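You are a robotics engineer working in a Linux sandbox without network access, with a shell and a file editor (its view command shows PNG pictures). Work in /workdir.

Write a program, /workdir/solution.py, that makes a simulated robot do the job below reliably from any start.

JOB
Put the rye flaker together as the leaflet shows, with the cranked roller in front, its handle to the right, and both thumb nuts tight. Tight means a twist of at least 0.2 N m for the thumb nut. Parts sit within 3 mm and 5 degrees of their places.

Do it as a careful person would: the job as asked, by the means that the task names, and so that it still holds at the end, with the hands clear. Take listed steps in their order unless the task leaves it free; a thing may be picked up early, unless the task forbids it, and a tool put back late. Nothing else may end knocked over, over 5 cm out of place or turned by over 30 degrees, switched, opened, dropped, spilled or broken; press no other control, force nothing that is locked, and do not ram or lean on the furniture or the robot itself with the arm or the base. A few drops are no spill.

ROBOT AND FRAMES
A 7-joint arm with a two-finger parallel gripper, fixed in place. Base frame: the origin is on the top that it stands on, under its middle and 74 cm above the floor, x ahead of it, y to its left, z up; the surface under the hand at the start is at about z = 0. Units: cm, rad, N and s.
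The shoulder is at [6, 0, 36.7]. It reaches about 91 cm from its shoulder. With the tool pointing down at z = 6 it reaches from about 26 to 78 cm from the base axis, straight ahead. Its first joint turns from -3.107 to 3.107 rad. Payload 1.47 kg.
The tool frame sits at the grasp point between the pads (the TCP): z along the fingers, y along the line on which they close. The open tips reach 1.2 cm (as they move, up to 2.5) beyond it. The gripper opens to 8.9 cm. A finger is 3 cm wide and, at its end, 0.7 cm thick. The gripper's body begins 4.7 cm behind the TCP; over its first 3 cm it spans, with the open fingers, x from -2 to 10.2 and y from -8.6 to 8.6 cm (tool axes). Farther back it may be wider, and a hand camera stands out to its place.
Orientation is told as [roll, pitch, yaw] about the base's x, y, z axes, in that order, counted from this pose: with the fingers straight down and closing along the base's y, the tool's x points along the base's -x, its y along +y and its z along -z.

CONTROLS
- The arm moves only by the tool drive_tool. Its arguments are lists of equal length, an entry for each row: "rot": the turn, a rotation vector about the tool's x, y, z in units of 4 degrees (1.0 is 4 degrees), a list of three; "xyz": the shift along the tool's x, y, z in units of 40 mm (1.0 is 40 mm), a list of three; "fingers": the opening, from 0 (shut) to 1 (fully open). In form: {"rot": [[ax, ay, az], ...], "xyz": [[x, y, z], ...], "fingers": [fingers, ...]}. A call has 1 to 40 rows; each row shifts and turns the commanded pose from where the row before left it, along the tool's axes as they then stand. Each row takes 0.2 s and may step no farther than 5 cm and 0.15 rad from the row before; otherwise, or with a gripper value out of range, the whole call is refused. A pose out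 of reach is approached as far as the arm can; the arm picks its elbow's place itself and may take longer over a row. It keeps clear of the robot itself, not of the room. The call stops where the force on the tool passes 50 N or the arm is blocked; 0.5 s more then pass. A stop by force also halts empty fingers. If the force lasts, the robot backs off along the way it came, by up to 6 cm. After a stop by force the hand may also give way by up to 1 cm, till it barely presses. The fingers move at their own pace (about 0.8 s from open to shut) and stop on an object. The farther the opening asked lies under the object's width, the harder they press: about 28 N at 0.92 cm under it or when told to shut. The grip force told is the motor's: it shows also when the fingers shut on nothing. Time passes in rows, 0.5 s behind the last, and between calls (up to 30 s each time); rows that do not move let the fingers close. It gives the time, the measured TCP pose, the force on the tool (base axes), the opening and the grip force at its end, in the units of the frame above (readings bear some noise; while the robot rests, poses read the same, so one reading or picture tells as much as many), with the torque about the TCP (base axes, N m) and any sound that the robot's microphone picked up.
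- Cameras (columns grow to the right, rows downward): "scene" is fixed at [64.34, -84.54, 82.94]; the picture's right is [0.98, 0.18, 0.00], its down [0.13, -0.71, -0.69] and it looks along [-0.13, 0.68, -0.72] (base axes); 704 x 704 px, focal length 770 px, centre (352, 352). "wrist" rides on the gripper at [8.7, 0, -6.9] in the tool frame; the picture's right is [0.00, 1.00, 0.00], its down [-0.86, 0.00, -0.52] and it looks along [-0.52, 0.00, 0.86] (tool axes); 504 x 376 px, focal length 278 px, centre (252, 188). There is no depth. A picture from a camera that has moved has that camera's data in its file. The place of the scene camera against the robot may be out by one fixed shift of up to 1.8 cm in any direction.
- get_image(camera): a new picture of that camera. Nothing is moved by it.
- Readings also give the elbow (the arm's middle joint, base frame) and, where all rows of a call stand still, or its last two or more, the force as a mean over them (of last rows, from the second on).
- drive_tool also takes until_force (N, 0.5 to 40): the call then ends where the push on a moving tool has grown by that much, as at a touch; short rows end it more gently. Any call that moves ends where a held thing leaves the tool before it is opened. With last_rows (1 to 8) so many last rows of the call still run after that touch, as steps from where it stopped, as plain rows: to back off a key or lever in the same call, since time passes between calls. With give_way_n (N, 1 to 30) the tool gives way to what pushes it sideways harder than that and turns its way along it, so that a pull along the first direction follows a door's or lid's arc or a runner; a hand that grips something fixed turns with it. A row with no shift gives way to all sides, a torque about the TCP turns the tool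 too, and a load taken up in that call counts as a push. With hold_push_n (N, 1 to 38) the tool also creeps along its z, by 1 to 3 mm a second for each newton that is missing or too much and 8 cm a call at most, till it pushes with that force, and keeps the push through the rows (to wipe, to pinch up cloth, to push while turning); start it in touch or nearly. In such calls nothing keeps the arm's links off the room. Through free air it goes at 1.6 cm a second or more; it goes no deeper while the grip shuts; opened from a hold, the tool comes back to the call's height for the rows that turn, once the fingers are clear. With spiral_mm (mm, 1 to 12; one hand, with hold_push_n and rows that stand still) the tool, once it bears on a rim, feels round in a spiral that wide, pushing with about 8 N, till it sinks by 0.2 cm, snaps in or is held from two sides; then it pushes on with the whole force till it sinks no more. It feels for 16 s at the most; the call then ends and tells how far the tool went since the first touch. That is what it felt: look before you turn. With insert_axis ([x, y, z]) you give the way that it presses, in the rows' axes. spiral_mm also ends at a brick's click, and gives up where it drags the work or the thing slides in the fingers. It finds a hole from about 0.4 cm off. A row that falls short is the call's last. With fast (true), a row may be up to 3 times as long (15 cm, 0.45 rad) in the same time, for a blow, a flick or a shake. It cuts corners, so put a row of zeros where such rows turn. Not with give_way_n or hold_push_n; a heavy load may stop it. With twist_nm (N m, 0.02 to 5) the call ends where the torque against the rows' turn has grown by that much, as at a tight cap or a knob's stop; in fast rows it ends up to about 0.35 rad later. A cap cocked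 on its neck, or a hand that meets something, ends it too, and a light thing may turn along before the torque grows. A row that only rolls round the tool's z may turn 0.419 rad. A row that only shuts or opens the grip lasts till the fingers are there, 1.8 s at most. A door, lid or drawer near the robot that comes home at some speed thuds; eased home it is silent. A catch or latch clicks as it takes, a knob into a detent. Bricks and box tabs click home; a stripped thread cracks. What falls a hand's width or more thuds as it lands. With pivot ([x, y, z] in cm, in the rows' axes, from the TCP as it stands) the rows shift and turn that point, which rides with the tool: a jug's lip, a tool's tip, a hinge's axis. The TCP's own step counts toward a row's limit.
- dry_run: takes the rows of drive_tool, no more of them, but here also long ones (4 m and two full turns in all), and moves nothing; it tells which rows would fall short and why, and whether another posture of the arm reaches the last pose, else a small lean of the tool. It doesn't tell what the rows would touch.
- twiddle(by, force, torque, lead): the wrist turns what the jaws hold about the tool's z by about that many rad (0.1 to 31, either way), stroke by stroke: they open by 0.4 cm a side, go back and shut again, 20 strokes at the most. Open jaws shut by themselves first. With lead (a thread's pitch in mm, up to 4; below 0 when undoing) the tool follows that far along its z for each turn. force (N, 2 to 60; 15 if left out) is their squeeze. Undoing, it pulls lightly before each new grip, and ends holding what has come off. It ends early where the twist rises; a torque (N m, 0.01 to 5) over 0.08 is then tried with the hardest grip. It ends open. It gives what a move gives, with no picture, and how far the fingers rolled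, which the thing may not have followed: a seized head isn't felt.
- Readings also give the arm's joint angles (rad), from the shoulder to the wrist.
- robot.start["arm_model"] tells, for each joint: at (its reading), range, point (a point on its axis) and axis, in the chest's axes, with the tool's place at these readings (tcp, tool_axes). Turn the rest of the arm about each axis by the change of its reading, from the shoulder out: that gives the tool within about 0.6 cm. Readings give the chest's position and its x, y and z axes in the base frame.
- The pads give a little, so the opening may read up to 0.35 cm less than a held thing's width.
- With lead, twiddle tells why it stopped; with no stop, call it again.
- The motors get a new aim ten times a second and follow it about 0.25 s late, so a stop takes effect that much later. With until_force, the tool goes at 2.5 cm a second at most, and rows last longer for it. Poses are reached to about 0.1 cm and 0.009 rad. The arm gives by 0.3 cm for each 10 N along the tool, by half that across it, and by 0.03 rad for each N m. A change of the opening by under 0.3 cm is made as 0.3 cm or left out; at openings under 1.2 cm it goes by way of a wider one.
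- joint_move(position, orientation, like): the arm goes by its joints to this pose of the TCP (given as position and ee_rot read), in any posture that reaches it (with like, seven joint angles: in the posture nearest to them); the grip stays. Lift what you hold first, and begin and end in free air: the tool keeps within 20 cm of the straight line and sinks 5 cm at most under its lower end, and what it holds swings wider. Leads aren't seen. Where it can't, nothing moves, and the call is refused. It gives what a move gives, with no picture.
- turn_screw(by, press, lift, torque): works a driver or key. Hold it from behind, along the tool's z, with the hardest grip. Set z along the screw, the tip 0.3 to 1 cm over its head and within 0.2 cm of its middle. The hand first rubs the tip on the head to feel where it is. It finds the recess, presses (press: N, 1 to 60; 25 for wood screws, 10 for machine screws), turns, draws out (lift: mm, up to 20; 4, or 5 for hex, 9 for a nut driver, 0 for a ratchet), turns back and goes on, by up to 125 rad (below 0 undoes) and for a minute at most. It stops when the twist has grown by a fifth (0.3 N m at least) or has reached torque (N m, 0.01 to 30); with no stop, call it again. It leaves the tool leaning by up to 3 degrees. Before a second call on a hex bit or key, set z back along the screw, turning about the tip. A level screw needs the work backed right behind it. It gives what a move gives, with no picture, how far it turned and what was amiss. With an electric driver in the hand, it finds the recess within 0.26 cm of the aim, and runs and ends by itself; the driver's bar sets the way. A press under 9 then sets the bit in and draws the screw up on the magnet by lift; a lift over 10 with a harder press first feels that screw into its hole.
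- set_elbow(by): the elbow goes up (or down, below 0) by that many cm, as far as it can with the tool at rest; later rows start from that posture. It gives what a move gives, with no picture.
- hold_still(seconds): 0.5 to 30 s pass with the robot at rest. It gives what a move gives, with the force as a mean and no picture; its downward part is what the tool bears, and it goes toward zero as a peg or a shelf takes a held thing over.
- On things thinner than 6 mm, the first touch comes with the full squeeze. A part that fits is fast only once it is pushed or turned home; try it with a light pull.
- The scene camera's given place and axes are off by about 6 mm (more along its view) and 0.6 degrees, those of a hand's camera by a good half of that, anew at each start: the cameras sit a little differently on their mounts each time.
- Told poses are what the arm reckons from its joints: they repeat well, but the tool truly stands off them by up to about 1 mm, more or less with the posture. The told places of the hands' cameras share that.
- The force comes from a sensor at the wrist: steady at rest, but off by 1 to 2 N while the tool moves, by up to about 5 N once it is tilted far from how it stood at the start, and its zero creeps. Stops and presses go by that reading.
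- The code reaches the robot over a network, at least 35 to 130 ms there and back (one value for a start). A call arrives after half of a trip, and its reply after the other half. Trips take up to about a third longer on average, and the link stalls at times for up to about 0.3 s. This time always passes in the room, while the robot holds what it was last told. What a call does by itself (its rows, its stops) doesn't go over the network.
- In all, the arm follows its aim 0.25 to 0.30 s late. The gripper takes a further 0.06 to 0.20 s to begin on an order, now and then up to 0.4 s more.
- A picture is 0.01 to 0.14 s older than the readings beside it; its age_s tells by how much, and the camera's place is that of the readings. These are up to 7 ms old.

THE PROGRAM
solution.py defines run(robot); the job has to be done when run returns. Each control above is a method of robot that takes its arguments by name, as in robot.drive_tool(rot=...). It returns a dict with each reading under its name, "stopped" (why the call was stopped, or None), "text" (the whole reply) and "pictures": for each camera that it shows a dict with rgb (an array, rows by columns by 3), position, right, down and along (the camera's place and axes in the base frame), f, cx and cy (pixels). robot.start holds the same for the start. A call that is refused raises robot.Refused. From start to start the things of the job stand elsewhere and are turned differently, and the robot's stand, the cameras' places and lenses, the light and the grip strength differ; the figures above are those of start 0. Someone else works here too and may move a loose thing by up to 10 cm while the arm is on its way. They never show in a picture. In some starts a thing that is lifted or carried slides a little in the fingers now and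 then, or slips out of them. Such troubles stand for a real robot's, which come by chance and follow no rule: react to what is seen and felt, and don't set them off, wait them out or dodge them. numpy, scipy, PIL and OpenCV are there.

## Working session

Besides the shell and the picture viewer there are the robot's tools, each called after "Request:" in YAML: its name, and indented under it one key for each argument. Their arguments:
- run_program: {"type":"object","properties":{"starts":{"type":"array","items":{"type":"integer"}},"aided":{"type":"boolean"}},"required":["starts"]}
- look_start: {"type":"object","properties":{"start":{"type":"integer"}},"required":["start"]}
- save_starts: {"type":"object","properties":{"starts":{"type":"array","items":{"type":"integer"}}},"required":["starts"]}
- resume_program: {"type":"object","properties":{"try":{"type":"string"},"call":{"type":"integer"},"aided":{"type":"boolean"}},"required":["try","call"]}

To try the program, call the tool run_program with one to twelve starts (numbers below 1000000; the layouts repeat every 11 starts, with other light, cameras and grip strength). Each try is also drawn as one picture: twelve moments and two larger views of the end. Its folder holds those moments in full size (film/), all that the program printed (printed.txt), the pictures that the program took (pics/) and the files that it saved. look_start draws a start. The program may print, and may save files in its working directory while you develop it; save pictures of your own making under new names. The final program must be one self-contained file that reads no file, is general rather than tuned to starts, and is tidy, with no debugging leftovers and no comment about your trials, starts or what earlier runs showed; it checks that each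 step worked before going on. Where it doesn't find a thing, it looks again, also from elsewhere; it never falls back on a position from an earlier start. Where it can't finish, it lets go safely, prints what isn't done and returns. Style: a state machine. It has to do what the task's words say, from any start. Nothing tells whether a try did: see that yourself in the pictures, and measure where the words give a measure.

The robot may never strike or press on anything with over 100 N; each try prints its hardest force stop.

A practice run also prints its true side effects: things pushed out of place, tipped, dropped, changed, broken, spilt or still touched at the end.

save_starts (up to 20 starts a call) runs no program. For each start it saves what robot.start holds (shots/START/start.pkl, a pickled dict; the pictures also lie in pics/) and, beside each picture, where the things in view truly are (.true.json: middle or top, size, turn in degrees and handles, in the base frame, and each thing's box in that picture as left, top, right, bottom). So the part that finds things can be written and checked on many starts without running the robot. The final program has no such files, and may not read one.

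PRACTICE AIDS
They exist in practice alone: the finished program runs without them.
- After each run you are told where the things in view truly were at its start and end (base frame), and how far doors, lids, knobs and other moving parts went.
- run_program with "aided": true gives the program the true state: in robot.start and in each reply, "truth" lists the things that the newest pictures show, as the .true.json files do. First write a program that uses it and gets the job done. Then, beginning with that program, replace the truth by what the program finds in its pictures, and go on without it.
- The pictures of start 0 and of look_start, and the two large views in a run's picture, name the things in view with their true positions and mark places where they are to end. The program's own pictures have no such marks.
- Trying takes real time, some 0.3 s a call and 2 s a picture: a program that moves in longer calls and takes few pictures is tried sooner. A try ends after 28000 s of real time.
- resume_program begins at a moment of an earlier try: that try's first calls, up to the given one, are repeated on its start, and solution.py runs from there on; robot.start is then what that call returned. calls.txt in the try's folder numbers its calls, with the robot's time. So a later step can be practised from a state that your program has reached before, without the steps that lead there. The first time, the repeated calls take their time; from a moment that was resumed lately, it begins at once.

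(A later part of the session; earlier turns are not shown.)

View /workdir/w/a.png

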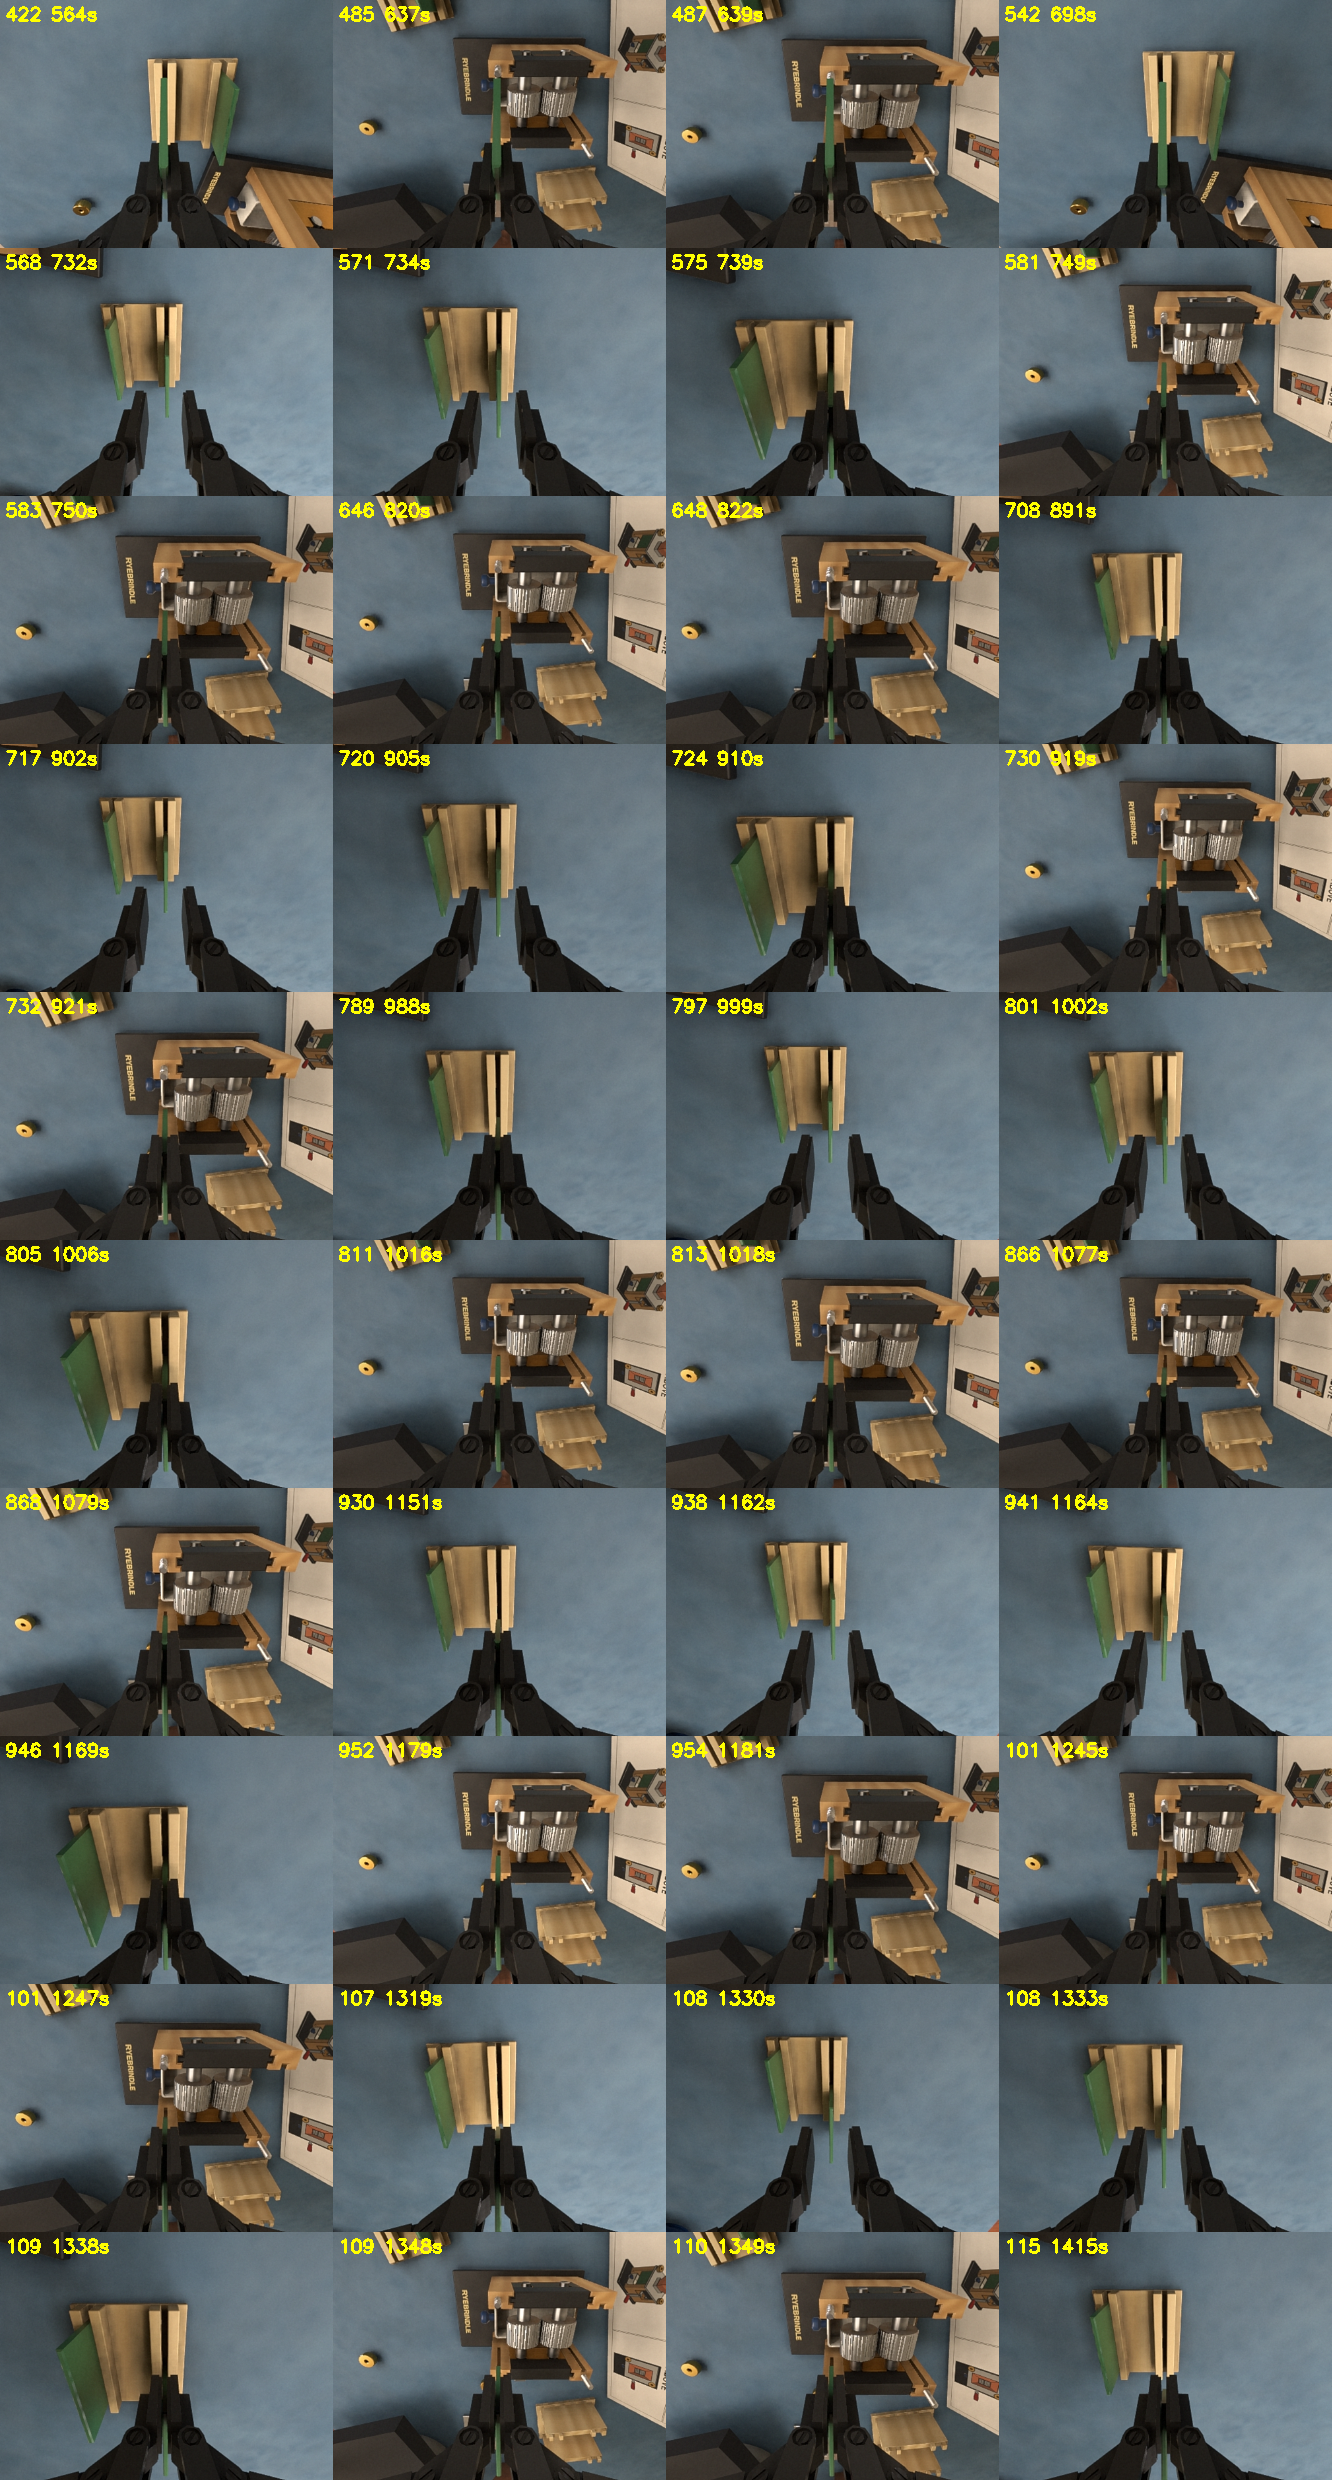

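```bash
cd /workdir && cat src/i_eyes.py src/f_world.py
```

```text
# ---------------------------------------------------------------- finding and measuring

# Rings of pictures round the arm: radius, spacing and offset. The later ones fill the gaps of the first.
SCANS = (((30, 0.7, 0.0), (66, 0.42, 0.0)), ((48, 0.6, 0.3), (80, 0.35, 0.2)), ((20, 0.8, 0.4), (58, 0.4, 0.1)))
SLANTS = (0.1, 0.3, 0.5, 0.7, 0.9)  # pitches of the hand for a look from the side
SEARCH_ORDER = ("plate", "catcher", "hopper", "cranked roller", "plain roller", "bearing", "panel", "keeper", "nut")


class Eyes:
    """Keeps the world up to date from the hand camera's pictures."""

    def __init__(self, hand):
        self.hand, self.world = hand, hand.world
        self.views = []  # the pictures taken since something was last moved
        self.scans = itertools.cycle(SCANS)

    def scan(self):
        """Take pictures of the whole table from high up."""
        hand, world = self.hand, self.world
        targets = [tuple(placed(spin(2, a), (radius, 0, 0)) + world.joints.shoulder * (1, 1, 0))
                   for radius, spacing, first in next(self.scans) for a in np.arange(first - 2.8, 2.8, spacing)]
        while on_table := [target for target in targets if world.inside_rim(target) > 2]:
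            target = min(on_table, key=lambda at: np.linalg.norm(at - hand.arm.tool[:3, 3]))
            targets.remove(target)
            for view in hand.look_at(np.array(target), 46.0):
                self.views.append(view)
                world.add_table(view)

    def look_round(self, at, distance, turns, pitches=SLANTS):
        for turn in turns:
            self.views += self.hand.look_at(at, distance, turns=(turn, turn - 0.5, turn + 0.5), pitches=pitches)

    def spot_leaflet(self):
        """Its foot covers a wide patch of the table, whose top shows before it and to both sides."""
        world, tried, starts = self.world, [], []
        under = [(x, y, 0) for x in np.linspace(-18, 18, 9) for y in (3, 7, 11)]
        beside = [(x, -2, 0) for x in np.linspace(-20, 20, 11)] + [(s * 23, y, 0) for s in SIDES for y in (0, 4, 8)]
        cells = world.cells()
        cells = cells[(np.abs(world.covered(cells) - 1) < 0.8) & (np.linalg.norm(cells, axis=1) > 25)]
        for yaw in np.arange(0, 2 * PI, 0.07):
            foot, around = (cells[:, None] + placed(spin(2, yaw), points) for points in (under, beside))
            hidden = (world.covered(foot) > 1.5) & (world.inside_rim(foot) > 0)
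            merit = hidden.mean(1) * (world.covered(around) < 1.5).mean(1)
            tried += [(merit[k], yaw, *cells[k, :2]) for k in np.argsort(merit)[-3:]]
        for _, yaw, x, y in sorted(tried, reverse=True):
            T = upright(x, y, yaw)
            if len(starts) < 8 and all(gap(T, U)[0] > 3 or gap(T, U)[1] > 0.15 for U in starts):
                starts.append(T)
        T, _ = self.fit_leaflet(starts)
        T, score = self.fit_leaflet([T @ pose((x, y, 0)) for x in (0, -4, 4) for y in (0, -2.5)])
        if score > DOUBTFUL:
            world.things.append(Thing("leaflet", T))
            world.square_walls()

    def fit_leaflet(self, starts):
        """The best fit of its lower edges from these poses on; the score counts both edges and colour."""
        shape, outlines = SHAPES["leaflet"], [view.silhouette for view in self.views]
        fits = [fit(shape, fit(shape, T, outlines, slack=5.0)[0], outlines, slack=2.0) for T in starts]
        return best_of((T, np.sqrt(edges * coloured("leaflet", T, self.views, ()))) for T, edges in fits)

    def calibrate(self, frame, views):
        """Fit the camera's mount to pictures of the frame from all sides. False if they don't agree.

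        The frame's posts look the same from the front and from the back, so both ways round are tried.
        """
        mount = self.hand.mount
        for start in sorted(itertools.product((0, -0.7, 0.7), repeat=3), key=np.linalg.norm)[:7]:
            mount[:], T = pose(start), frame.T
            for slack in (2.0, 1.5, 1.0, 0.6, 0.3):
                T, score = fit(frame.shape, T, views, slack=slack, calibrate=True)
                T = max((T, T @ spin(2, PI)), key=lambda U: evidence(frame.shape, U, views, ()))
            if score > 0.62:
                frame.T = T
                return True
        mount[:] = np.eye(4)
        return False

    def search(self, kind, cells, ways, views, but=()):
        return Search(kind, views, self.world.shapes(but)).among(cells, ways)

    def spot(self, kind, cells):
        """Add an upright thing to the world if the pictures show one; a doubtful one is seen from closer."""
        T, score = self.search(kind, cells, [np.eye(4)], self.views)
        if DOUBTFUL < score < 0.68:
            middle = placed(T, SHAPES[kind].middle)
            self.look_round(middle, 30.0, (-0.9, 0.9))
            T, score = self.search(kind, self.world.cells(middle, 4.0), [np.eye(4)], self.views)
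        if score > LIKELY:
            self.world.things.append(Thing(kind, same_way(kind, T, T, self.views, self.world.shapes())))
        return score > LIKELY

    def spot_fallen(self, kind, cells):
        """The same for a part that may lie in any way, on the table or on other things."""
        world, shape, tried = self.world, SHAPES[kind], []
        T, score = self.search(kind, cells, lies(kind), self.views)
        on_table = [placed(T, shape.middle)] if score > DOUBTFUL else []
        for at in itertools.chain(on_table, Hunt(kind, self.views, world.things).places(cells)):
            if all(np.linalg.norm(at - other) > shape.radius for other in tried):
                tried.append(at)
                self.look_round(at, 30.0, (-0.9, 0.9))
                if thing := self.make_out(kind, at):
                    world.things.append(thing)
                    return True
        return False

    def make_out(self, kind, at):
        """The fallen part that the nearest pictures show at this place, or None."""
        views = sorted(self.views, key=lambda view: np.linalg.norm(view.eye - at) + 99 * ~view.sees(at[None])[0])[:5]
        shape, others = SHAPES[kind], self.world.shapes()
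        flat, score = self.search(kind, self.world.cells(at, 4.0), lies(kind), views)
        free, merit = Hunt(kind, views, self.world.things).near(at)
        rival = max(evidence(shape, flat, views, others), 0) if score > LIKELY else 0
        propped = merit > LIKELY and evidence(shape, free, views, others) > 1.2 * rival + 20
        if not propped and score < LIKELY:
            return None
        T = free if propped else flat
        thing = Thing(kind, same_way(kind, T, rim_up(T, views) if kind == "catcher" else T, views, others))
        thing.fallen, thing.propped = True, propped
        return thing

    def refresh(self, thing):
        """Follow an upright thing that may have been nudged; a rest or holder may have been drawn farther."""
        search = Search(thing.kind, self.views, self.world.shapes([thing]))
        T, score = search.likeliest([search.settle(thing.T, 1.0), search.near(thing.at, np.eye(4))])
        if score < SURE and thing.kind in CARRIED:
            T, score = best_of([(T, score), search.among(self.world.cells(thing.at, 13.0), [np.eye(4)])])
        if score > LIKELY:
            self.world.move(thing, same_way(thing.kind, T, thing.T, self.views, search.others))

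    def spot_again(self, kind, at):
        """The rest or the holder as new pictures round this place show it, or None."""
        world = self.world
        self.look_round(at, 40.0, (-0.9, 0.9))
        for thing in world.all(kind):
            world.forget(thing)
        self.spot(kind, world.cells(at, 20.0))
        self.views = []
        return world.one(kind)

    def spot_riders(self, carrier, fallen):
        """Which of its parts a carrier holds in which slot; one that has fallen may only seem to be there."""
        world = self.world
        self.refresh(carrier)
        for kind in CARRIED[carrier.kind][0]:
            others, shifts = world.shapes(), (0, -1, 1, -2, 2, -3, 3) if kind == "panel" else (0,)
            slots = [slot @ pose((x, 0, 0)) for slot in world.free_slots(carrier) for x in shifts]
            slots = [T for T in slots if kind in world.missing() and marked(kind, T, self.views, others)]
            if slots:
                T, score = best_of(fit_in_slot(SHAPES[kind], T, self.views, others) for T in slots)
                if score > (LIKELY if kind in fallen else 0.35) and coloured(kind, T, self.views, others) > 0.4:
                    world.things.append(Thing(kind, T, carrier))

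    def spot_in_guides(self, step):
        """Add a step's part to the world if it has slipped into its own guides."""
        frame, others = self.world.one("frame"), self.world.shapes()
        T, _ = self.fit_in_guides(step.kind, frame.T @ pose(step.seat), self.views, others)
        if likeness(step.kind, T, self.views, others) > LIKELY:
            thing = Thing(step.kind, T, frame)
            self.world.things.append(thing)
            if step.kind not in ("catcher", "nut") and self.in_seat(thing, step, self.views):
                self.world.seated[step] = thing

    def look_into_loss(self, at, step):
        """Look round the place where a thing went missing: it may have nudged its neighbours or found its seat."""
        world = self.world
        self.look_round(at, 36.0, (0, -1.6, 1.6))
        for thing in world.things:
            upright_alone = not (thing.carrier or thing.fallen or thing.kind in ("frame", "leaflet"))
            if upright_alone and np.linalg.norm(thing.at - at) < 20:
                self.refresh(thing)
        if step.kind in world.missing() and np.linalg.norm(world.one("frame").at - at) < 15:
            self.spot_in_guides(step)

    def spot_parts(self, cells, fallen):
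        """Find the missing parts; `fallen` names the kinds that may lie in any way."""
        world = self.world
        for kind, (kinds, _) in CARRIED.items():
            if set(kinds) & set(world.missing()) and (world.one(kind) or self.spot(kind, cells)):
                self.spot_riders(world.one(kind), fallen)
        for kind in SEARCH_ORDER:
            if kind in fallen or kind not in CARRIER:
                while kind in world.missing() and (self.spot_fallen if kind in fallen else self.spot)(kind, cells):
                    pass

    def measure(self, thing, view):
        """Bring a thing's pose up to date; False if it is not there."""
        world = self.world
        if thing.carrier:
            if not self.measure(thing.carrier, view):
                return False
            thing.T, score = fit_in_slot(thing.shape, thing.T, [view], world.shapes([thing]))
            return score > 0.4 and coloured(thing.kind, thing.T, [view], world.shapes([thing])) > 0.3
        if thing.propped:
            thing.T, _ = fit(thing.shape, thing.T, [view], world.shapes([thing]), 0.4, IN_SEAT, pose(thing.middle))
            return likeness(thing.kind, thing.T, [view], world.shapes([thing])) > DOUBTFUL
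        if thing.kind == "frame" and self.measure_frame(view):
            return True
        search = Search(thing.kind, [view], world.shapes([thing]))
        ways = lies(thing.kind) if thing.fallen else [np.eye(4)]
        middle = thing.middle * (1, 1, 0)
        T, score = search.likeliest([search.settle(thing.T, 0.5)] + [search.near(middle, lie) for lie in ways])
        if score < SURE:
            T, score = best_of([(T, score), self.search(thing.kind, world.cells(middle, 13.0), ways, [view], [thing])])
        found = score > LIKELY
        if not found:  # the search is blind where other things stand behind this one, or where it shines
            T, edges = fit(thing.shape, thing.T, [view], search.others, 0.5)
            found = edges > 0.8 or likeness(thing.kind, T, [view], search.others) > SURE
        if found:
            world.move(thing, same_way(thing.kind, T, thing.T, [view], search.others))
        return found

    def measure_frame(self, view):
        """Refine the frame's pose if the picture shows enough of it; False if it is not there."""
        frame = self.world.one("frame")
        others = self.world.shapes([frame])
        shown = len(visible_edges(frame.shape, frame.T, view, others)[0])
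        T, score = fit(frame.shape, frame.T, [view], others, 0.35)
        if shown < 250:
            return shown < 60 or score > 0.3
        if score > 0.45:
            self.world.move(frame, T)
        return score > 0.45

    def still_there(self, thing, view):
        T, score = fit(thing.shape, thing.T, [view], self.world.shapes([thing]), 0.4, IN_SEAT)
        return score > 0.35 and gap(T, thing.T)[0] < 0.5

    def notice_changes(self, view, but):
        """Follow the other things that have been moved out of this picture's places. True if there are any."""
        world, changed = self.world, False
        for thing in [thing for thing in world.things if thing not in but and not thing.carrier]:
            if view.sees(thing.middle[None])[0] and thing.kind != "leaflet":
                search = Search(thing.kind, [view], world.shapes([thing, *world.riders(thing)]))
                if search.has_gone(thing.T) and not self.still_there(thing, view):
                    changed = True
                    if not self.measure(thing, view) and thing.kind != "frame":
                        self.hand.lose(thing, thing.middle)
        return changed

    def fit_in_guides(self, kind, seat, views, others):
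        """The best pose of a part in its seat or on the way into it, and its score."""
        out, most = (-self.world.one("frame").T[:3, 1], 10.0) if kind == "catcher" else (UP, 3.5)
        fits = [fit(SHAPES[kind], shifted(seat, far * out), views, others, 0.3, IN_SEAT)
                for far in np.arange(0, most, 0.6)]
        T, score = best_of((T, score + 0.08 * (gap(T, seat)[0] < 0.25)) for T, score in fits)
        return same_way(kind, T, seat, views, others), score

    def in_seat(self, thing, step, views):
        """Whether a part sits in its seat; if not, it gets the pose in which it is seen, or is lost."""
        seat = closest_turn(thing.kind, self.world.one("frame").T @ pose(step.seat), thing.T)
        T, score = self.fit_in_guides(thing.kind, seat, views, self.world.shapes([thing]))
        far, angle = gap(T, seat)
        if score < 0.4:
            self.hand.lose(thing, seat[:3, 3])
            return False
        swings = thing.kind in ("cranked roller", "plain roller", "nut")
        seated = far < 0.35 and (angle < 0.07 or swings)
        thing.T = seat if seated else T
        return seated

    def crept_out(self, catcher, views):
        """Whether the seated catcher has slid a little way out along its rails; if so, it gets that pose."""
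        seat, others = catcher.T, self.world.shapes([catcher])
        starts = [seat @ pose((0, -far, 0)) for far in (0, 0.3, 0.6)]
        T, score = best_of(fit(catcher.shape, start, views, others, 0.3, ON_RAILS, seat) for start in starts)
        crept = score > 0.4 and placed(inverse(seat), T[:3, 3])[1] < -0.2
        catcher.T = T if crept else seat
        return crept


# ---------------------------------------------------------------- what stands where

MAP = 160  # how far the map of the table reaches from the base


class Thing:
    def __init__(self, kind, T, carrier=None):
        self.kind, self.shape, self.T = kind, SHAPES[kind], T
        self.carrier = carrier  # the rest, holder or frame that it sits in
        self.fallen = False  # it may lie in any way
        self.propped = False  # it lies on or against something

    @property
    def at(self):
        return self.T[:3, 3]

    @property
    def middle(self):
        return placed(self.T, self.shape.middle)


class World:
    """The things, the table and the walls, as far as they are known."""

    def __init__(self, joints):
        self.joints = joints
        self.things = []
        self.seated = {}  # the part in each finished step's seat
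        self.unknown = 28.0  # things that have not been recognised may stand this high
        self.table = np.zeros((0, 2))
        self.table_gaps = None
        self.rim = self.walls = np.zeros((0, 3))

    def all(self, kind):
        return [thing for thing in self.things if thing.kind == kind]

    def one(self, kind):
        return next(iter(self.all(kind)), None)

    def loose(self, kind):
        return [thing for thing in self.all(kind) if thing not in self.seated.values()]

    def missing(self):
        return list((PARTS - collections.Counter(thing.kind for thing in self.things)).elements())

    def forget(self, thing):
        self.things = [other for other in self.things if thing not in (other, other.carrier)]

    def riders(self, carrier):
        return [thing for thing in self.things if thing.carrier is carrier]

    def carriers_near(self, thing, far):
        """The rest and the holder, if they are so near to a thing; the nearer first."""
        rooms = {other: apart(thing.shape, thing.T, other.shape, other.T, far)
                 for other in self.things if other.kind in CARRIED}
        return sorted((other for other in rooms if rooms[other] < far), key=rooms.get)

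    def free_slots(self, carrier):
        """The poses in which the rest or the holder could take a part."""
        slots = [carrier.T @ pose(slot) for slot in CARRIED[carrier.kind][1]]
        slots = [T for T in slots if all(gap(T, rider.T)[0] > 2 for rider in self.riders(carrier))]
        return [T @ spin(2, angle) for T in slots for angle in (0, PI)]

    def shapes(self, but=()):
        return [(thing.shape, thing.T) for thing in self.things if thing not in but]

    def move(self, thing, T):
        for rider in self.riders(thing):
            rider.T = T @ inverse(thing.T) @ rider.T
        thing.T = T

    def add_table(self, view):
        """Widen the known table. Till the leaflet tells where its front is, all its edges count as walls."""
        self.table = np.unique(np.round(np.vstack([self.table, view.table_points()]) * 2) / 2, axis=0)
        self.rim = self.walls = ConvexHull(self.table).equations
        unseen = np.ones((2 * MAP + 1, 2 * MAP + 1), np.uint8)
        x, y = np.clip(np.round(self.table).astype(int) + MAP, 0, 2 * MAP).T
        unseen[y, x] = 0
        self.table_gaps = cv2.distanceTransform(unseen, cv2.DIST_L2, 3)
        if self.one("leaflet"):
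            self.square_walls()

    def square_walls(self):
        along, back = self.one("leaflet").T[:2, :2].T
        self.walls = np.array([(*n, -np.max(self.table @ n)) for n in (along, -along, back)])

    def inside_rim(self, points):
        return -np.max(np.asarray(points)[..., :2] @ self.rim[:, :2].T + self.rim[:, 2], axis=-1)

    def cells(self, centre=None, radius=95.0):
        """Places on the table, a centimetre apart."""
        centre = self.joints.shoulder if centre is None else centre
        steps = np.arange(-radius, radius + 1)
        cells = np.array(np.meshgrid(steps, steps, [0.0])).reshape(3, -1).T
        cells = cells[np.linalg.norm(cells, axis=1) <= radius] + (centre[0], centre[1], 0)
        return cells[self.inside_rim(cells) > 0]

    def covered(self, points):
        """How far each point is from the nearest place where the table's top was seen."""
        return pick(self.table_gaps, points[..., :2] + MAP)

    def clearance(self, cells, but=()):
        """How far each of these places on the table is from the nearest known thing."""
        nearest = [placed(T, np.clip(placed(inverse(T), cells), box.low, box.high)) for box, T in self.shapes(but)]
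        return np.linalg.norm((np.array(nearest) - cells)[..., :2], axis=2).min(0)

    def strange_places(self):
        """Places where something that was not recognised hides the table."""
        cells = self.cells(radius=75.0)
        cells = cells[(self.covered(cells) > 2.5) & (np.linalg.norm(cells, axis=1) > 30)]
        return cells[self.clearance(cells) > 3]

    def hides(self, eye, point, but):
        return any(shape.crossing(placed(inverse(T), eye), placed(inverse(T), [point]), 0.3)[0] < 1
                   for shape, T in self.shapes(but) + [(STAND, np.eye(4))])

    def room(self, shape, T, but=(), most=3.0):
        """The least room round a placed shape, the table left aside."""
        corners = placed(T, shape.corners)
        least = min(most, -np.max(corners[:, :2] @ self.walls[:, :2].T + self.walls[:, 2]) - 1.5)
        for other, U in self.shapes(but) + [(STAND, np.eye(4))]:
            least = apart(shape, T, other, U, least) if least > -1 else least
        return least

    def hand_room(self, T, width, but=(), most=3.0):
        """The least room round the hand; its body is counted with a margin."""
        fingers = finger_shape(width)
        return min(self.room(fingers, T, but, most), placed(T, fingers.corners)[:, 2].min(),
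                   self.room(BODY, T, but, most + 0.5) - 0.5, placed(T, BODY.corners)[:, 2].min() - 0.5)

    def arm_room(self, q, but=()):
        balls = self.joints.balls(q)
        least = min(balls[:, 2].min(), -np.max(balls[:4, :2] @ self.walls[:, :2].T + self.walls[:, 2]) - 1.5)
        for other, U in self.shapes(but):
            least = other.nearest(placed(inverse(U), balls), least)
        return least - 6.0
```

```bash
cd /workdir && sed -n 1,330p src/d_vision.py; cat w/L.py w/pics.py w/show.py
```

```text
# ---------------------------------------------------------------- pictures and edge fitting

# Ranges of warmth, greenness and brightness, each against the table's.
PAINTS = {
    "table": ((-0.14, 0.12), (-0.05, 0.05), (-0.9, 0.6)),
    "black": ((0.1, 0.58), (-0.1, 0.05), (-9, -0.1)),
    "pale": ((0.22, 0.64), (-0.08, 0.04), (-0.5, 9)),
    "wood": ((0.65, 1.35), (-0.02, 0.11), (-1.0, 9)),
    "bronze": ((0.5, 9), (0.085, 0.4), (-9, 9)),
    "green": ((0.1, 0.75), (0.12, 9), (-9, 9)),
    "copper": ((0.4, 9), (-9, -0.025), (-9, 9)),
    "red": ((0.3, 9), (-9, -0.07), (-9, 9)),
    "blue": ((-9, 0.12), (-9, -0.035), (-9, 9)),
}
GLARE = {"pale": (240, 225, 0), "bronze": (240, 225, 0), "copper": (240, 0, 0)}  # shine hides the colour from here on


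class View:
    """A picture and its camera. mount (a pose) corrects the told place of a hand camera."""

    def __init__(self, picture, mount=None, blockers=()):
        self.rgb = np.asarray(picture["rgb"], np.uint8)
        axes = np.array([picture["right"], picture["down"], picture["along"]], float).T
        self.told = pose(picture["position"], Rotation.from_matrix(axes).as_matrix())
        self.mount = np.eye(4) if mount is None else mount
        self.f = float(picture["f"])
        self.centre = np.array([picture["cx"], picture["cy"]], float) - 0.5
        self.size = np.array(self.rgb.shape[1::-1])
        self.blockers = list(blockers)
        root = np.sqrt(self.rgb.astype(np.float32) / 255)
        grey = root.mean(2, keepdims=True)
        colour = cv2.GaussianBlur(root - grey, (0, 0), 0.8)
        self.tones = cv2.GaussianBlur(grey, (0, 0), 0.5)[..., None] + 2.0 * colour

    @property
    def camera(self):
        return self.told @ self.mount

    @property
    def eye(self):
        return self.camera[:3, 3]

    def colours(self):
        logs = np.log(cv2.GaussianBlur(self.rgb.astype(np.float32), (0, 0), 0.7) + 8)
        colours = logs @ np.float32([[1, -1 / 2, 1 / 3], [0, 1, 1 / 3], [-1, -1 / 2, 1 / 3]])
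        warmth = colours[..., 0]
        return colours - np.median(colours[warmth < np.percentile(warmth, 5) + 0.1], axis=0)

    def paint(self, name):
        low, high = np.array(PAINTS[name]).T
        glare = np.all(self.rgb > GLARE.get(name, 255), axis=2)
        return (cv2.inRange(self.colours, low, high) > 0) | glare

    def table_points(self):
        """Places where the table's top shows."""
        patches = ndimage.label(ndimage.binary_opening(self.paint("table"), iterations=3))[0]
        large = np.bincount(patches.ravel()) > 1500
        large[0] = False
        return self.on_level(np.argwhere(large[patches][::4, ::4])[:, ::-1] * 4, 0)[:, :2]

    def silhouette(self):
        """The same view with no edges in it but those of the table's colour."""
        view = copy.copy(self)
        view.tones = cv2.GaussianBlur(np.float32(self.paint("table")), (0, 0), 1.0)[..., None]
        return view

    def uncovered(self, others):
        """The pixels that show neither the hand nor the others."""
        mask = np.zeros(self.rgb.shape[:2], np.uint8)
        for shape, T in self.blockers + list(others):
            for solid in shape.solids:
                corners = placed(T, solid.corners)
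                if np.any((corners - self.eye) @ self.camera[:3, 2] > 1):
                    outline = cv2.convexHull(np.clip(self.project(corners), -1e4, 1e4).astype(np.int32))
                    cv2.fillConvexPoly(mask, outline, 1)
        mask[[0, -1]] = mask[:, [0, -1]] = 1
        return cv2.dilate(mask, np.ones((5, 5))) == 0

    def project(self, points):
        q = placed(inverse(self.camera), points)
        return self.centre + self.f * q[..., :2] / np.maximum(q[..., 2:], 1e-3)

    def within(self, pixels, margin=0):
        return np.all((pixels >= margin) & (pixels <= self.size - 1 - margin), axis=-1)

    def rays(self, pixels):
        q = np.concatenate([(pixels - self.centre) / self.f, np.ones_like(pixels[..., :1])], -1)
        return q @ self.camera[:3, :3].T

    def on_level(self, pixels, z):
        rays = self.rays(np.asarray(pixels, float))
        return self.eye + rays * (z - self.eye[2]) / np.minimum(rays[..., 2:], -1e-3)

    def sees(self, points, others=(), grown=0.15):
        """Which points are in the picture and hidden neither by the hand nor by the others."""
        seen = self.within(self.project(points), 4)
        for shape, T in self.blockers + list(others):
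            back = inverse(T)
            eye, local = placed(back, self.eye), placed(back, points)
            way = local - eye
            t = np.clip(way @ (shape.middle - eye) / np.sum(way * way, 1), 0, 1)
            near = seen & (np.linalg.norm(eye + t[:, None] * way - shape.middle, axis=1) < shape.radius + 0.5)
            if near.any():
                seen[near] = shape.crossing(eye, local[near], grown) >= 1
        return seen


def pick(image, pixels):
    """The image's values at places between its pixels."""
    flat = pixels.reshape(-1, 2).astype(np.float32)
    count = len(flat)
    flat = np.vstack([flat, np.zeros((1024 - count % 1024, 2), np.float32)]).reshape(-1, 1024, 2)
    values = cv2.remap(image, flat, None, cv2.INTER_LINEAR, borderMode=cv2.BORDER_REPLICATE)
    return values.reshape((-1,) + image.shape[2:])[:count].reshape(pixels.shape[:-1] + image.shape[2:])


def visible_edges(shape, T, view, others=()):
    """The edge points (in the shape's own axes) that the view shows, with their tangents."""
    eye = placed(inverse(T), view.eye)
    points, tangents = shape.edges(eye)
    way = points - eye
    far = np.linalg.norm(way, axis=1)
    keep = np.abs(np.sum(way * tangents, 1)) < 0.94 * far
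    keep &= view.within(view.project(placed(T, points)), 4)
    keep[keep] = shape.crossing(eye, points[keep], -0.004) >= 1 - 0.01 / far[keep]
    keep[keep] = view.sees(placed(T, points[keep]), others)
    return points[keep], tangents[keep]


def find_edges(view, points, tangents, reach):
    """Look across the expected edges. Gives their normals, where they are found, and how clearly."""
    pixels = view.project(points)
    along = view.project(points + 0.01 * tangents) - pixels
    along /= np.linalg.norm(along, axis=1, keepdims=True) + 1e-9
    normals = along[:, ::-1] * (1, -1)
    steps = np.arange(-np.ceil(reach) - 1.5, np.ceil(reach) + 1.51, 0.5)
    grid = pixels[:, None] + steps[:, None] * normals[:, None]
    profile = sum(pick(view.tones, grid + k * along[:, None]) for k in (-1.2, 0, 1.2)) / 3
    slope = np.linalg.norm(profile[:, 2:] - profile[:, :-2], axis=2)
    before, here, after, steps = slope[:, :-2], slope[:, 1:-1], slope[:, 2:], steps[2:-2]
    merit = np.sqrt(here) * ((here >= before) & (here > after)) * np.exp(-(steps / reach) ** 2)
    rows, best = np.arange(len(points)), merit.argmax(1)
    b, h, a = before[rows, best], here[rows, best], after[rows, best]
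    offset = steps[best] + np.clip(0.25 * (b - a) / (b - 2 * h + a - 1e-9), -0.25, 0.25)
    clear = np.clip((h - 0.015) / 0.05, 0, 1) * (merit[rows, best] > 0)
    return normals, pixels + offset[:, None] * normals, clear


DOUBTFUL, LIKELY, SURE = 0.42, 0.58, 0.74  # scores of a search

# How far a thing may be off, along and about x, y and z.
ON_TABLE = (3.0, 3.0, 0.02, 0.001, 0.001, 0.5)
ANYHOW = (1.0, 1.0, 0.5, 0.2, 0.2, 0.3)
IN_SLOT = (0.3, 0.05, 0.02, 0.001, 0.001, 0.005)
IN_SEAT = (0.2, 0.2, 0.2, 0.03, 0.03, 0.03)
ON_RAILS = (0.1, 1.0, 0.03, 0.002, 0.002, 0.02)
IN_HAND = (0.3, 0.04, 0.1, 0.005, 0.04, 0.005)
SAGGED = (0.001, 0.001, 0.3, 0.001, 0.001, 0.001)
SLIPPED = (0.3, 0.01, 0.5, 0.002, 0.1, 0.002)
MOUNT_PLAY = (0.3, 0.3, 0.3, 0.005, 0.005, 0.005)


def nudged(T, twist):
    return T @ pose(twist[:3], turned(twist[3:]))


def fit(shape, T, views, others=(), slack=0.6, play=ON_TABLE, about=None, calibrate=False):
    """Move a shape till its edges lie on those in the pictures.

    slack: how far from their places the edges are looked for at first.
    play: how far it may be off along and about the axes of the pose `about` (upright if left out).
    With calibrate the camera's mount is fitted too. Gives the pose and the share of edges found.
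    """
    about = pose(T[:3, 3]) if about is None else about
    rest = inverse(about) @ T
    stiff = 1 / np.r_[play, MOUNT_PLAY if calibrate else np.full(6, 1e-6)] ** 2
    total, mount = np.zeros(12), views[0].mount
    start = mount.copy()
    for share in (1.0, 0.8, 0.55, 0.35, 0.2, 0.0):
        found = []
        for view in views:
            points, tangents = visible_edges(shape, T, view, others)
            if len(points):
                world = placed(T, points)
                reach = max(2.0, share * slack * view.f / np.linalg.norm(world.mean(0) - view.eye))
                found.append((view, points, reach) + find_edges(view, world, tangents @ T[:3, :3].T, reach))
        if not found:
            return T, 0.0
        for _ in range(3):
            H, g = np.diag(stiff), -stiff * total
            for view, points, reach, normals, targets, clear in found:
                world = placed(T, points)
                q = placed(inverse(view.camera), world)
                miss = np.sum(normals * (targets - view.project(world)), 1)
                pull = np.c_[normals, -np.sum(normals * q[:, :2], 1) / q[:, 2]] * view.f / q[:, 2:]
                own = pull @ view.camera[:3, :3].T @ about[:3, :3]
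                J = np.hstack([own, np.cross(placed(inverse(about), world), own), -pull, np.cross(pull, q)])
                weight = 0.25 * clear / (1 + (miss / max(0.6, 0.3 * reach)) ** 2)
                H += J.T @ (J * weight[:, None])
                g += J.T @ (weight * miss)
            total += np.linalg.solve(H, g)
            T = nudged(about, total[:6]) @ rest
            if calibrate:
                mount[:] = nudged(start, total[6:])
    return T, agreement(shape, T, views, others)


def tally(shape, T, views, others):
    """How many of a shape's edge points the pictures show in their place, and how many they should."""
    hits = count = 0
    for view in views:
        points, tangents = visible_edges(shape, T, view, others)
        if len(points):
            world = placed(T, points)
            allowed = max(1.3, 0.07 * view.f / np.linalg.norm(world - view.eye, axis=1).mean())
            normals, targets, clear = find_edges(view, world, tangents @ T[:3, :3].T, 2 * allowed)
            miss = np.sum(normals * (targets - view.project(world)), 1)
            hits += np.sum(clear * np.exp(-(miss / allowed) ** 4))
            count += len(points)
    return hits, count


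def agreement(shape, T, views, others=()):
    hits, count = tally(shape, T, views, others)
    return hits / max(count, 30)


def traced(shape, T, view, others):
    """A copy of a placed shape whose edges are the ones that this picture shows on it."""
    dx, dy = (cv2.Sobel(view.tones, -1, *order) for order in ((1, 0), (0, 1)))
    pixels = np.argwhere(cv2.Canny(np.int16(1000 * dx), np.int16(1000 * dy), 120, 200))[:, ::-1].astype(float)
    dx, dy = pick(dx, pixels), pick(dy, pixels)
    heading = np.arctan2(2 * np.sum(dx * dy, 1), np.sum(dx * dx - dy * dy, 1)) / 2
    tangents = np.c_[-np.sin(heading), np.cos(heading)] @ view.camera[:3, :2].T
    _, pixels, clear = find_edges(view, view.eye + view.rays(pixels), tangents, 1.0)
    far = shape.crossing(placed(inverse(T), view.eye), placed(inverse(T), view.eye + view.rays(pixels)), 0.1)
    points = view.eye + view.rays(pixels) * np.minimum(far, 99.0)[:, None]
    good = np.isfinite(far) & (clear > 0.5) & view.sees(points, others)
    across, along = (np.flatnonzero(good & ((np.abs(np.sin(heading)) > 0.5) == way)) for way in (True, False))
    keep = np.r_[across, along[::len(along) // (len(across) + 1) + 1]]  # edges across the picture tell of a slide
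    found = copy.copy(shape)
    found.solids, found.points, found.tangents = [], placed(inverse(T), points[keep]), tangents[keep] @ T[:3, :3]
    return found


def best_of(fits):
    return max(fits, key=lambda found: found[1])


def evidence(shape, T, views, others):
    """The edges that speak for a pose less those that speak against it."""
    hits, count = tally(shape, T, views, others)
    return 2 * hits - count


def likeliest(shape, fits, views, others):
    """The best of some fits; of those that are nearly as good, the one that accounts for most edges."""
    close = [found for found in fits if found[1] >= 0.85 * best_of(fits)[1]]
    return max(close, key=lambda found: evidence(shape, found[0], views, others))


def painted(paint, points, views, others):
    """The share of these points, where they are in sight, that show a colour."""
    shown = np.concatenate([pick(np.float32(view.paint(paint)), view.project(points[view.sees(points, others)]))
                            for view in views])
    return shown.sum() / (len(shown) + 3)


def coloured(kind, T, views, others):
    return painted(COLOURS[kind], placed(T, SHAPES[kind].filling), views, others)


def mark_points(kind):
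    return circle(np.array(MARKS[kind][1]), UP, 0.4, 12)[0]


def marked(kind, T, views, others):
    """Whether a thing's mark, if it has one, shows where this pose has it."""
    return kind not in MARKS or painted(MARKS[kind][0], placed(T, mark_points(kind)), views, others) > 0.25


def turned_over(T):
    """The catcher's pose with its top and bottom exchanged."""
    return T @ pose((0, 0, 3.4)) @ spin(1, PI)


def rim_up(T, views):
    """The catcher's outline is much the same upside down: its pose is turned over if its light rim shows on top."""
    over = turned_over(T)
    across = placed(over, [[(s * x, y, 3.4) for x in np.linspace(2.0, 3.0, 9)] for s in SIDES for y in range(-4, 5)])
    tones = np.vstack([pick(view.tones, view.project(across)).mean(2) for view in views])
    return over if T[2, 2] < -0.7 and np.median(tones.max(1) - tones[:, 0]) > 0.04 else T


def closest_turn(kind, T, like):
    """Of the poses in which the thing looks much as at T, the one nearest to another."""
    count = 360 if kind == "nut" and abs(T[2, 2]) > 0.9 else 2 if kind == "frame" else min(TURNS[kind], 2)
    return min((T @ spin(2, 2 * PI * k / count) for k in range(count)), key=lambda U: gap(U, like)[1])


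def same_way(kind, T, like, views, others):
    """The same for a pose that was just fitted. The catcher's box has like ends: only its knob tells them apart."""
    def merit(U):
        knob = painted(MARKS[kind][0], placed(U, mark_points(kind)), views, others)
        return 40 * knob + evidence(SHAPES[kind], U, views, others) + 6 * U[:3, 1] @ like[:3, 1]

    if kind != "catcher":
        return closest_turn(kind, T, like)
    T = turned_over(T) if T[:3, 2] @ like[:3, 2] < -0.7 else T
    return max((T, T @ spin(2, PI)), key=merit)


def fit_in_slot(shape, T, views, others):
    """Fit a part that sits in a slot, or has come down a little askew on it."""
    askew, score = fit(shape, T, views, others, 0.8, IN_SEAT, T)
    return best_of([fit(shape, T, views, others, 0.4, IN_SLOT, T), (askew, score - 0.12)])


def likeness(kind, T, views, others):
    """A score for a pose that counts both edges and colour, whatever lies round the thing."""
    return np.sqrt(agreement(SHAPES[kind], T, views, others) * coloured(kind, T, views, others))


class Search:
    """Looks for a kind of thing in some views: first by its colour and outline, then by its edges."""

import os; os.environ['OPENBLAS_NUM_THREADS']='1'
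import sys,glob,pickle,json,time; sys.path.insert(0,'/workdir/w')
from vw import load, mont
for f in sorted(glob.glob(os.environ.get('SRC','/workdir/src')+'/[a-z]_*.py')): exec(compile(open(f).read(),f,'exec'))
np.set_printoptions(precision=2,suppress=True,linewidth=170)
exec('def draw'+open('/workdir/w/dims.py').read().split('def draw')[1].split('def fitdims')[0])
def start(s): return pickle.load(open(f'/workdir/shots/{s}/start.pkl','rb'))
KIND={'flaker frame':'frame','enamel catcher':'catcher','bronze bearing':'bearing','black keeper':'keeper','green panel':'panel','cranked roller':'cranked roller','plain roller':'plain roller','top plate':'plate','copper hopper':'hopper','thumb nut':'nut','panel holder':'holder','roller rest':'rest','leaflet':'leaflet'}
def true_pose(t):
    k=KIND.get(t['name']); 
    if k is None: return None,None
    c=np.array(t['centre'],float); T=upright(c[0],c[1],np.radians(t['yaw']),t['foot_top_z'][0])
    if k=='frame': T=T@pose((0,2.25,0))
    if k=='catcher': T=T@pose((0,1,0))
    if k=='leaflet': T=T@pose((0,-9.65,0))
    if 'roller' in k: T[:3,3]=t['handles'][0]
    return k,T
def truths(shots):
    d={}
    for p in shots:
        for t in p['truth'] or []: d[(t['name'],tuple(np.round(np.array(t['centre'])/2)))]=t
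    return [true_pose(t) for t in d.values() if t['name'] in KIND]
def topview(items,F,ext=28,k=10,label=''):
    im=np.full((2*ext*k,2*ext*k,3),255,np.uint8); B=inverse(F)
    for g in range(-25,26,5):
        c=int((ext+g)*k); cv2.line(im,(c,0),(c,2*ext*k),(225,225,225)); cv2.line(im,(0,c),(2*ext*k,c),(225,225,225))
    for shape,T in items:
        for so in shape.solids:
            P=placed(B@T,so.corners)[:,:2]*(1,-1)
            cv2.polylines(im,[cv2.convexHull(((P+ext)*k).astype(np.int32))],True,(150,60,0),1)
    r=placed(B,(6,0,0))[:2]*(1,-1); cv2.line(im,(ext*k,ext*k),tuple(((r+ext)*k).astype(int)),(0,0,255))
    cv2.putText(im,label,(5,20),0,.7,(0,0,0),2); return im
def rebuild(run,i):
    sh=load(run+'/'); p=sh[i]; st=pickle.load(open('/workdir/runs/%s/start.pkl'%run,'rb')); J=Joints(st); W=World(J); P=Planner(W)
    W.add_table(View(st['pictures']['scene']))
    for o in sh:
        if o['state'] in ('survey','gather','find'): W.add_table(View(o))
    W.things=[Thing(k,T) for k,T in p['things']]
    if W.one('leaflet'): W.square_walls()
    F=W.one('frame')
    for t in W.things:
        for c in W.things:
            if c.kind in CARRIED and t.kind in CARRIED[c.kind][0] and np.linalg.norm((t.at-c.at)[:2])<5: t.carrier=c
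        if F and t is not F and any(s.kind==t.kind and np.linalg.norm(placed(F.T,s.seat)-t.at)<.5 for s in STEPS): t.carrier=F
    for s in STEPS:
        for t in W.things:
            if F and s.kind==t.kind and np.linalg.norm(placed(F.T,s.seat)-t.at)<.5: W.seated[s]=t
    return sh,J,W,P
def view(p):
    v=View(p,p['mount'].copy()); v.tool=v.told@inverse(HAND_CAMERA); v.blockers=[(finger_shape(p['width']),v.tool),(STAND,np.eye(4))]; return v
from PIL import Image
def pics(run):
    out=[]
    for f in sorted(glob.glob('/workdir/runs/%s/pics/*_wrist.json'%run),key=lambda f:int(os.path.basename(f).split('_')[0]))[1:]:
        p=json.load(open(f)); p['rgb']=np.array(Image.open(f[:-4]+'png').convert('RGB')); p['width']=8.88; p['mount']=np.eye(4); p['tag']=os.path.basename(f)[:3]; out.append(p)
    return out
exec(open('/workdir/w/L.py').read())
# show.py run idx[,idx..] [k] [raw]
sh=load(sys.argv[1]+'/'); ims=[]
k=float(sys.argv[3]) if len(sys.argv)>3 else 1.5
for i in map(int,sys.argv[2].split(',')):
    p=sh[i]; v=View(p,p['mount'] if p['cam']=='wrist' else None)
    tool=v.told@inverse(HAND_CAMERA); v.blockers=[(finger_shape(p['width']),tool)] if p['cam']=='wrist' else []
    items=[(SHAPES[a],T) for a,T in p['things']]
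    if p['held']:
        H=tool@p['held'][1]; c=[j for j,(a,T) in enumerate(p['things']) if a==p['held'][0]]
        j=p.get('held_index',c[0]); items[j]=(items[j][0],H)
    im=cv2.resize(np.ascontiguousarray(v.rgb[:,:,::-1]),None,fx=k,fy=k,interpolation=cv2.INTER_CUBIC)
    if 'raw' not in sys.argv:
      for shape,T in items:
        P,_=visible_edges(shape,T,v,[o for o in items if o[1] is not T])
        for a in (v.project(placed(T,P))+.5)*k-.5: cv2.circle(im,(int(a[0]*8),int(a[1]*8)),6,(255,0,255),-1,cv2.LINE_AA,3)
    cv2.putText(im,'%d: %s'%(i,p['tag']),(3,14),0,.5,(0,255,255)); ims.append(im)
n=2 if k>1.1 else 3
while len(ims)%n and len(ims)>n: ims.append(ims[0]*0)
cv2.imwrite('/workdir/w/a.png',np.vstack([np.hstack(ims[i:i+n]) for i in range(0,len(ims),n)]))
```

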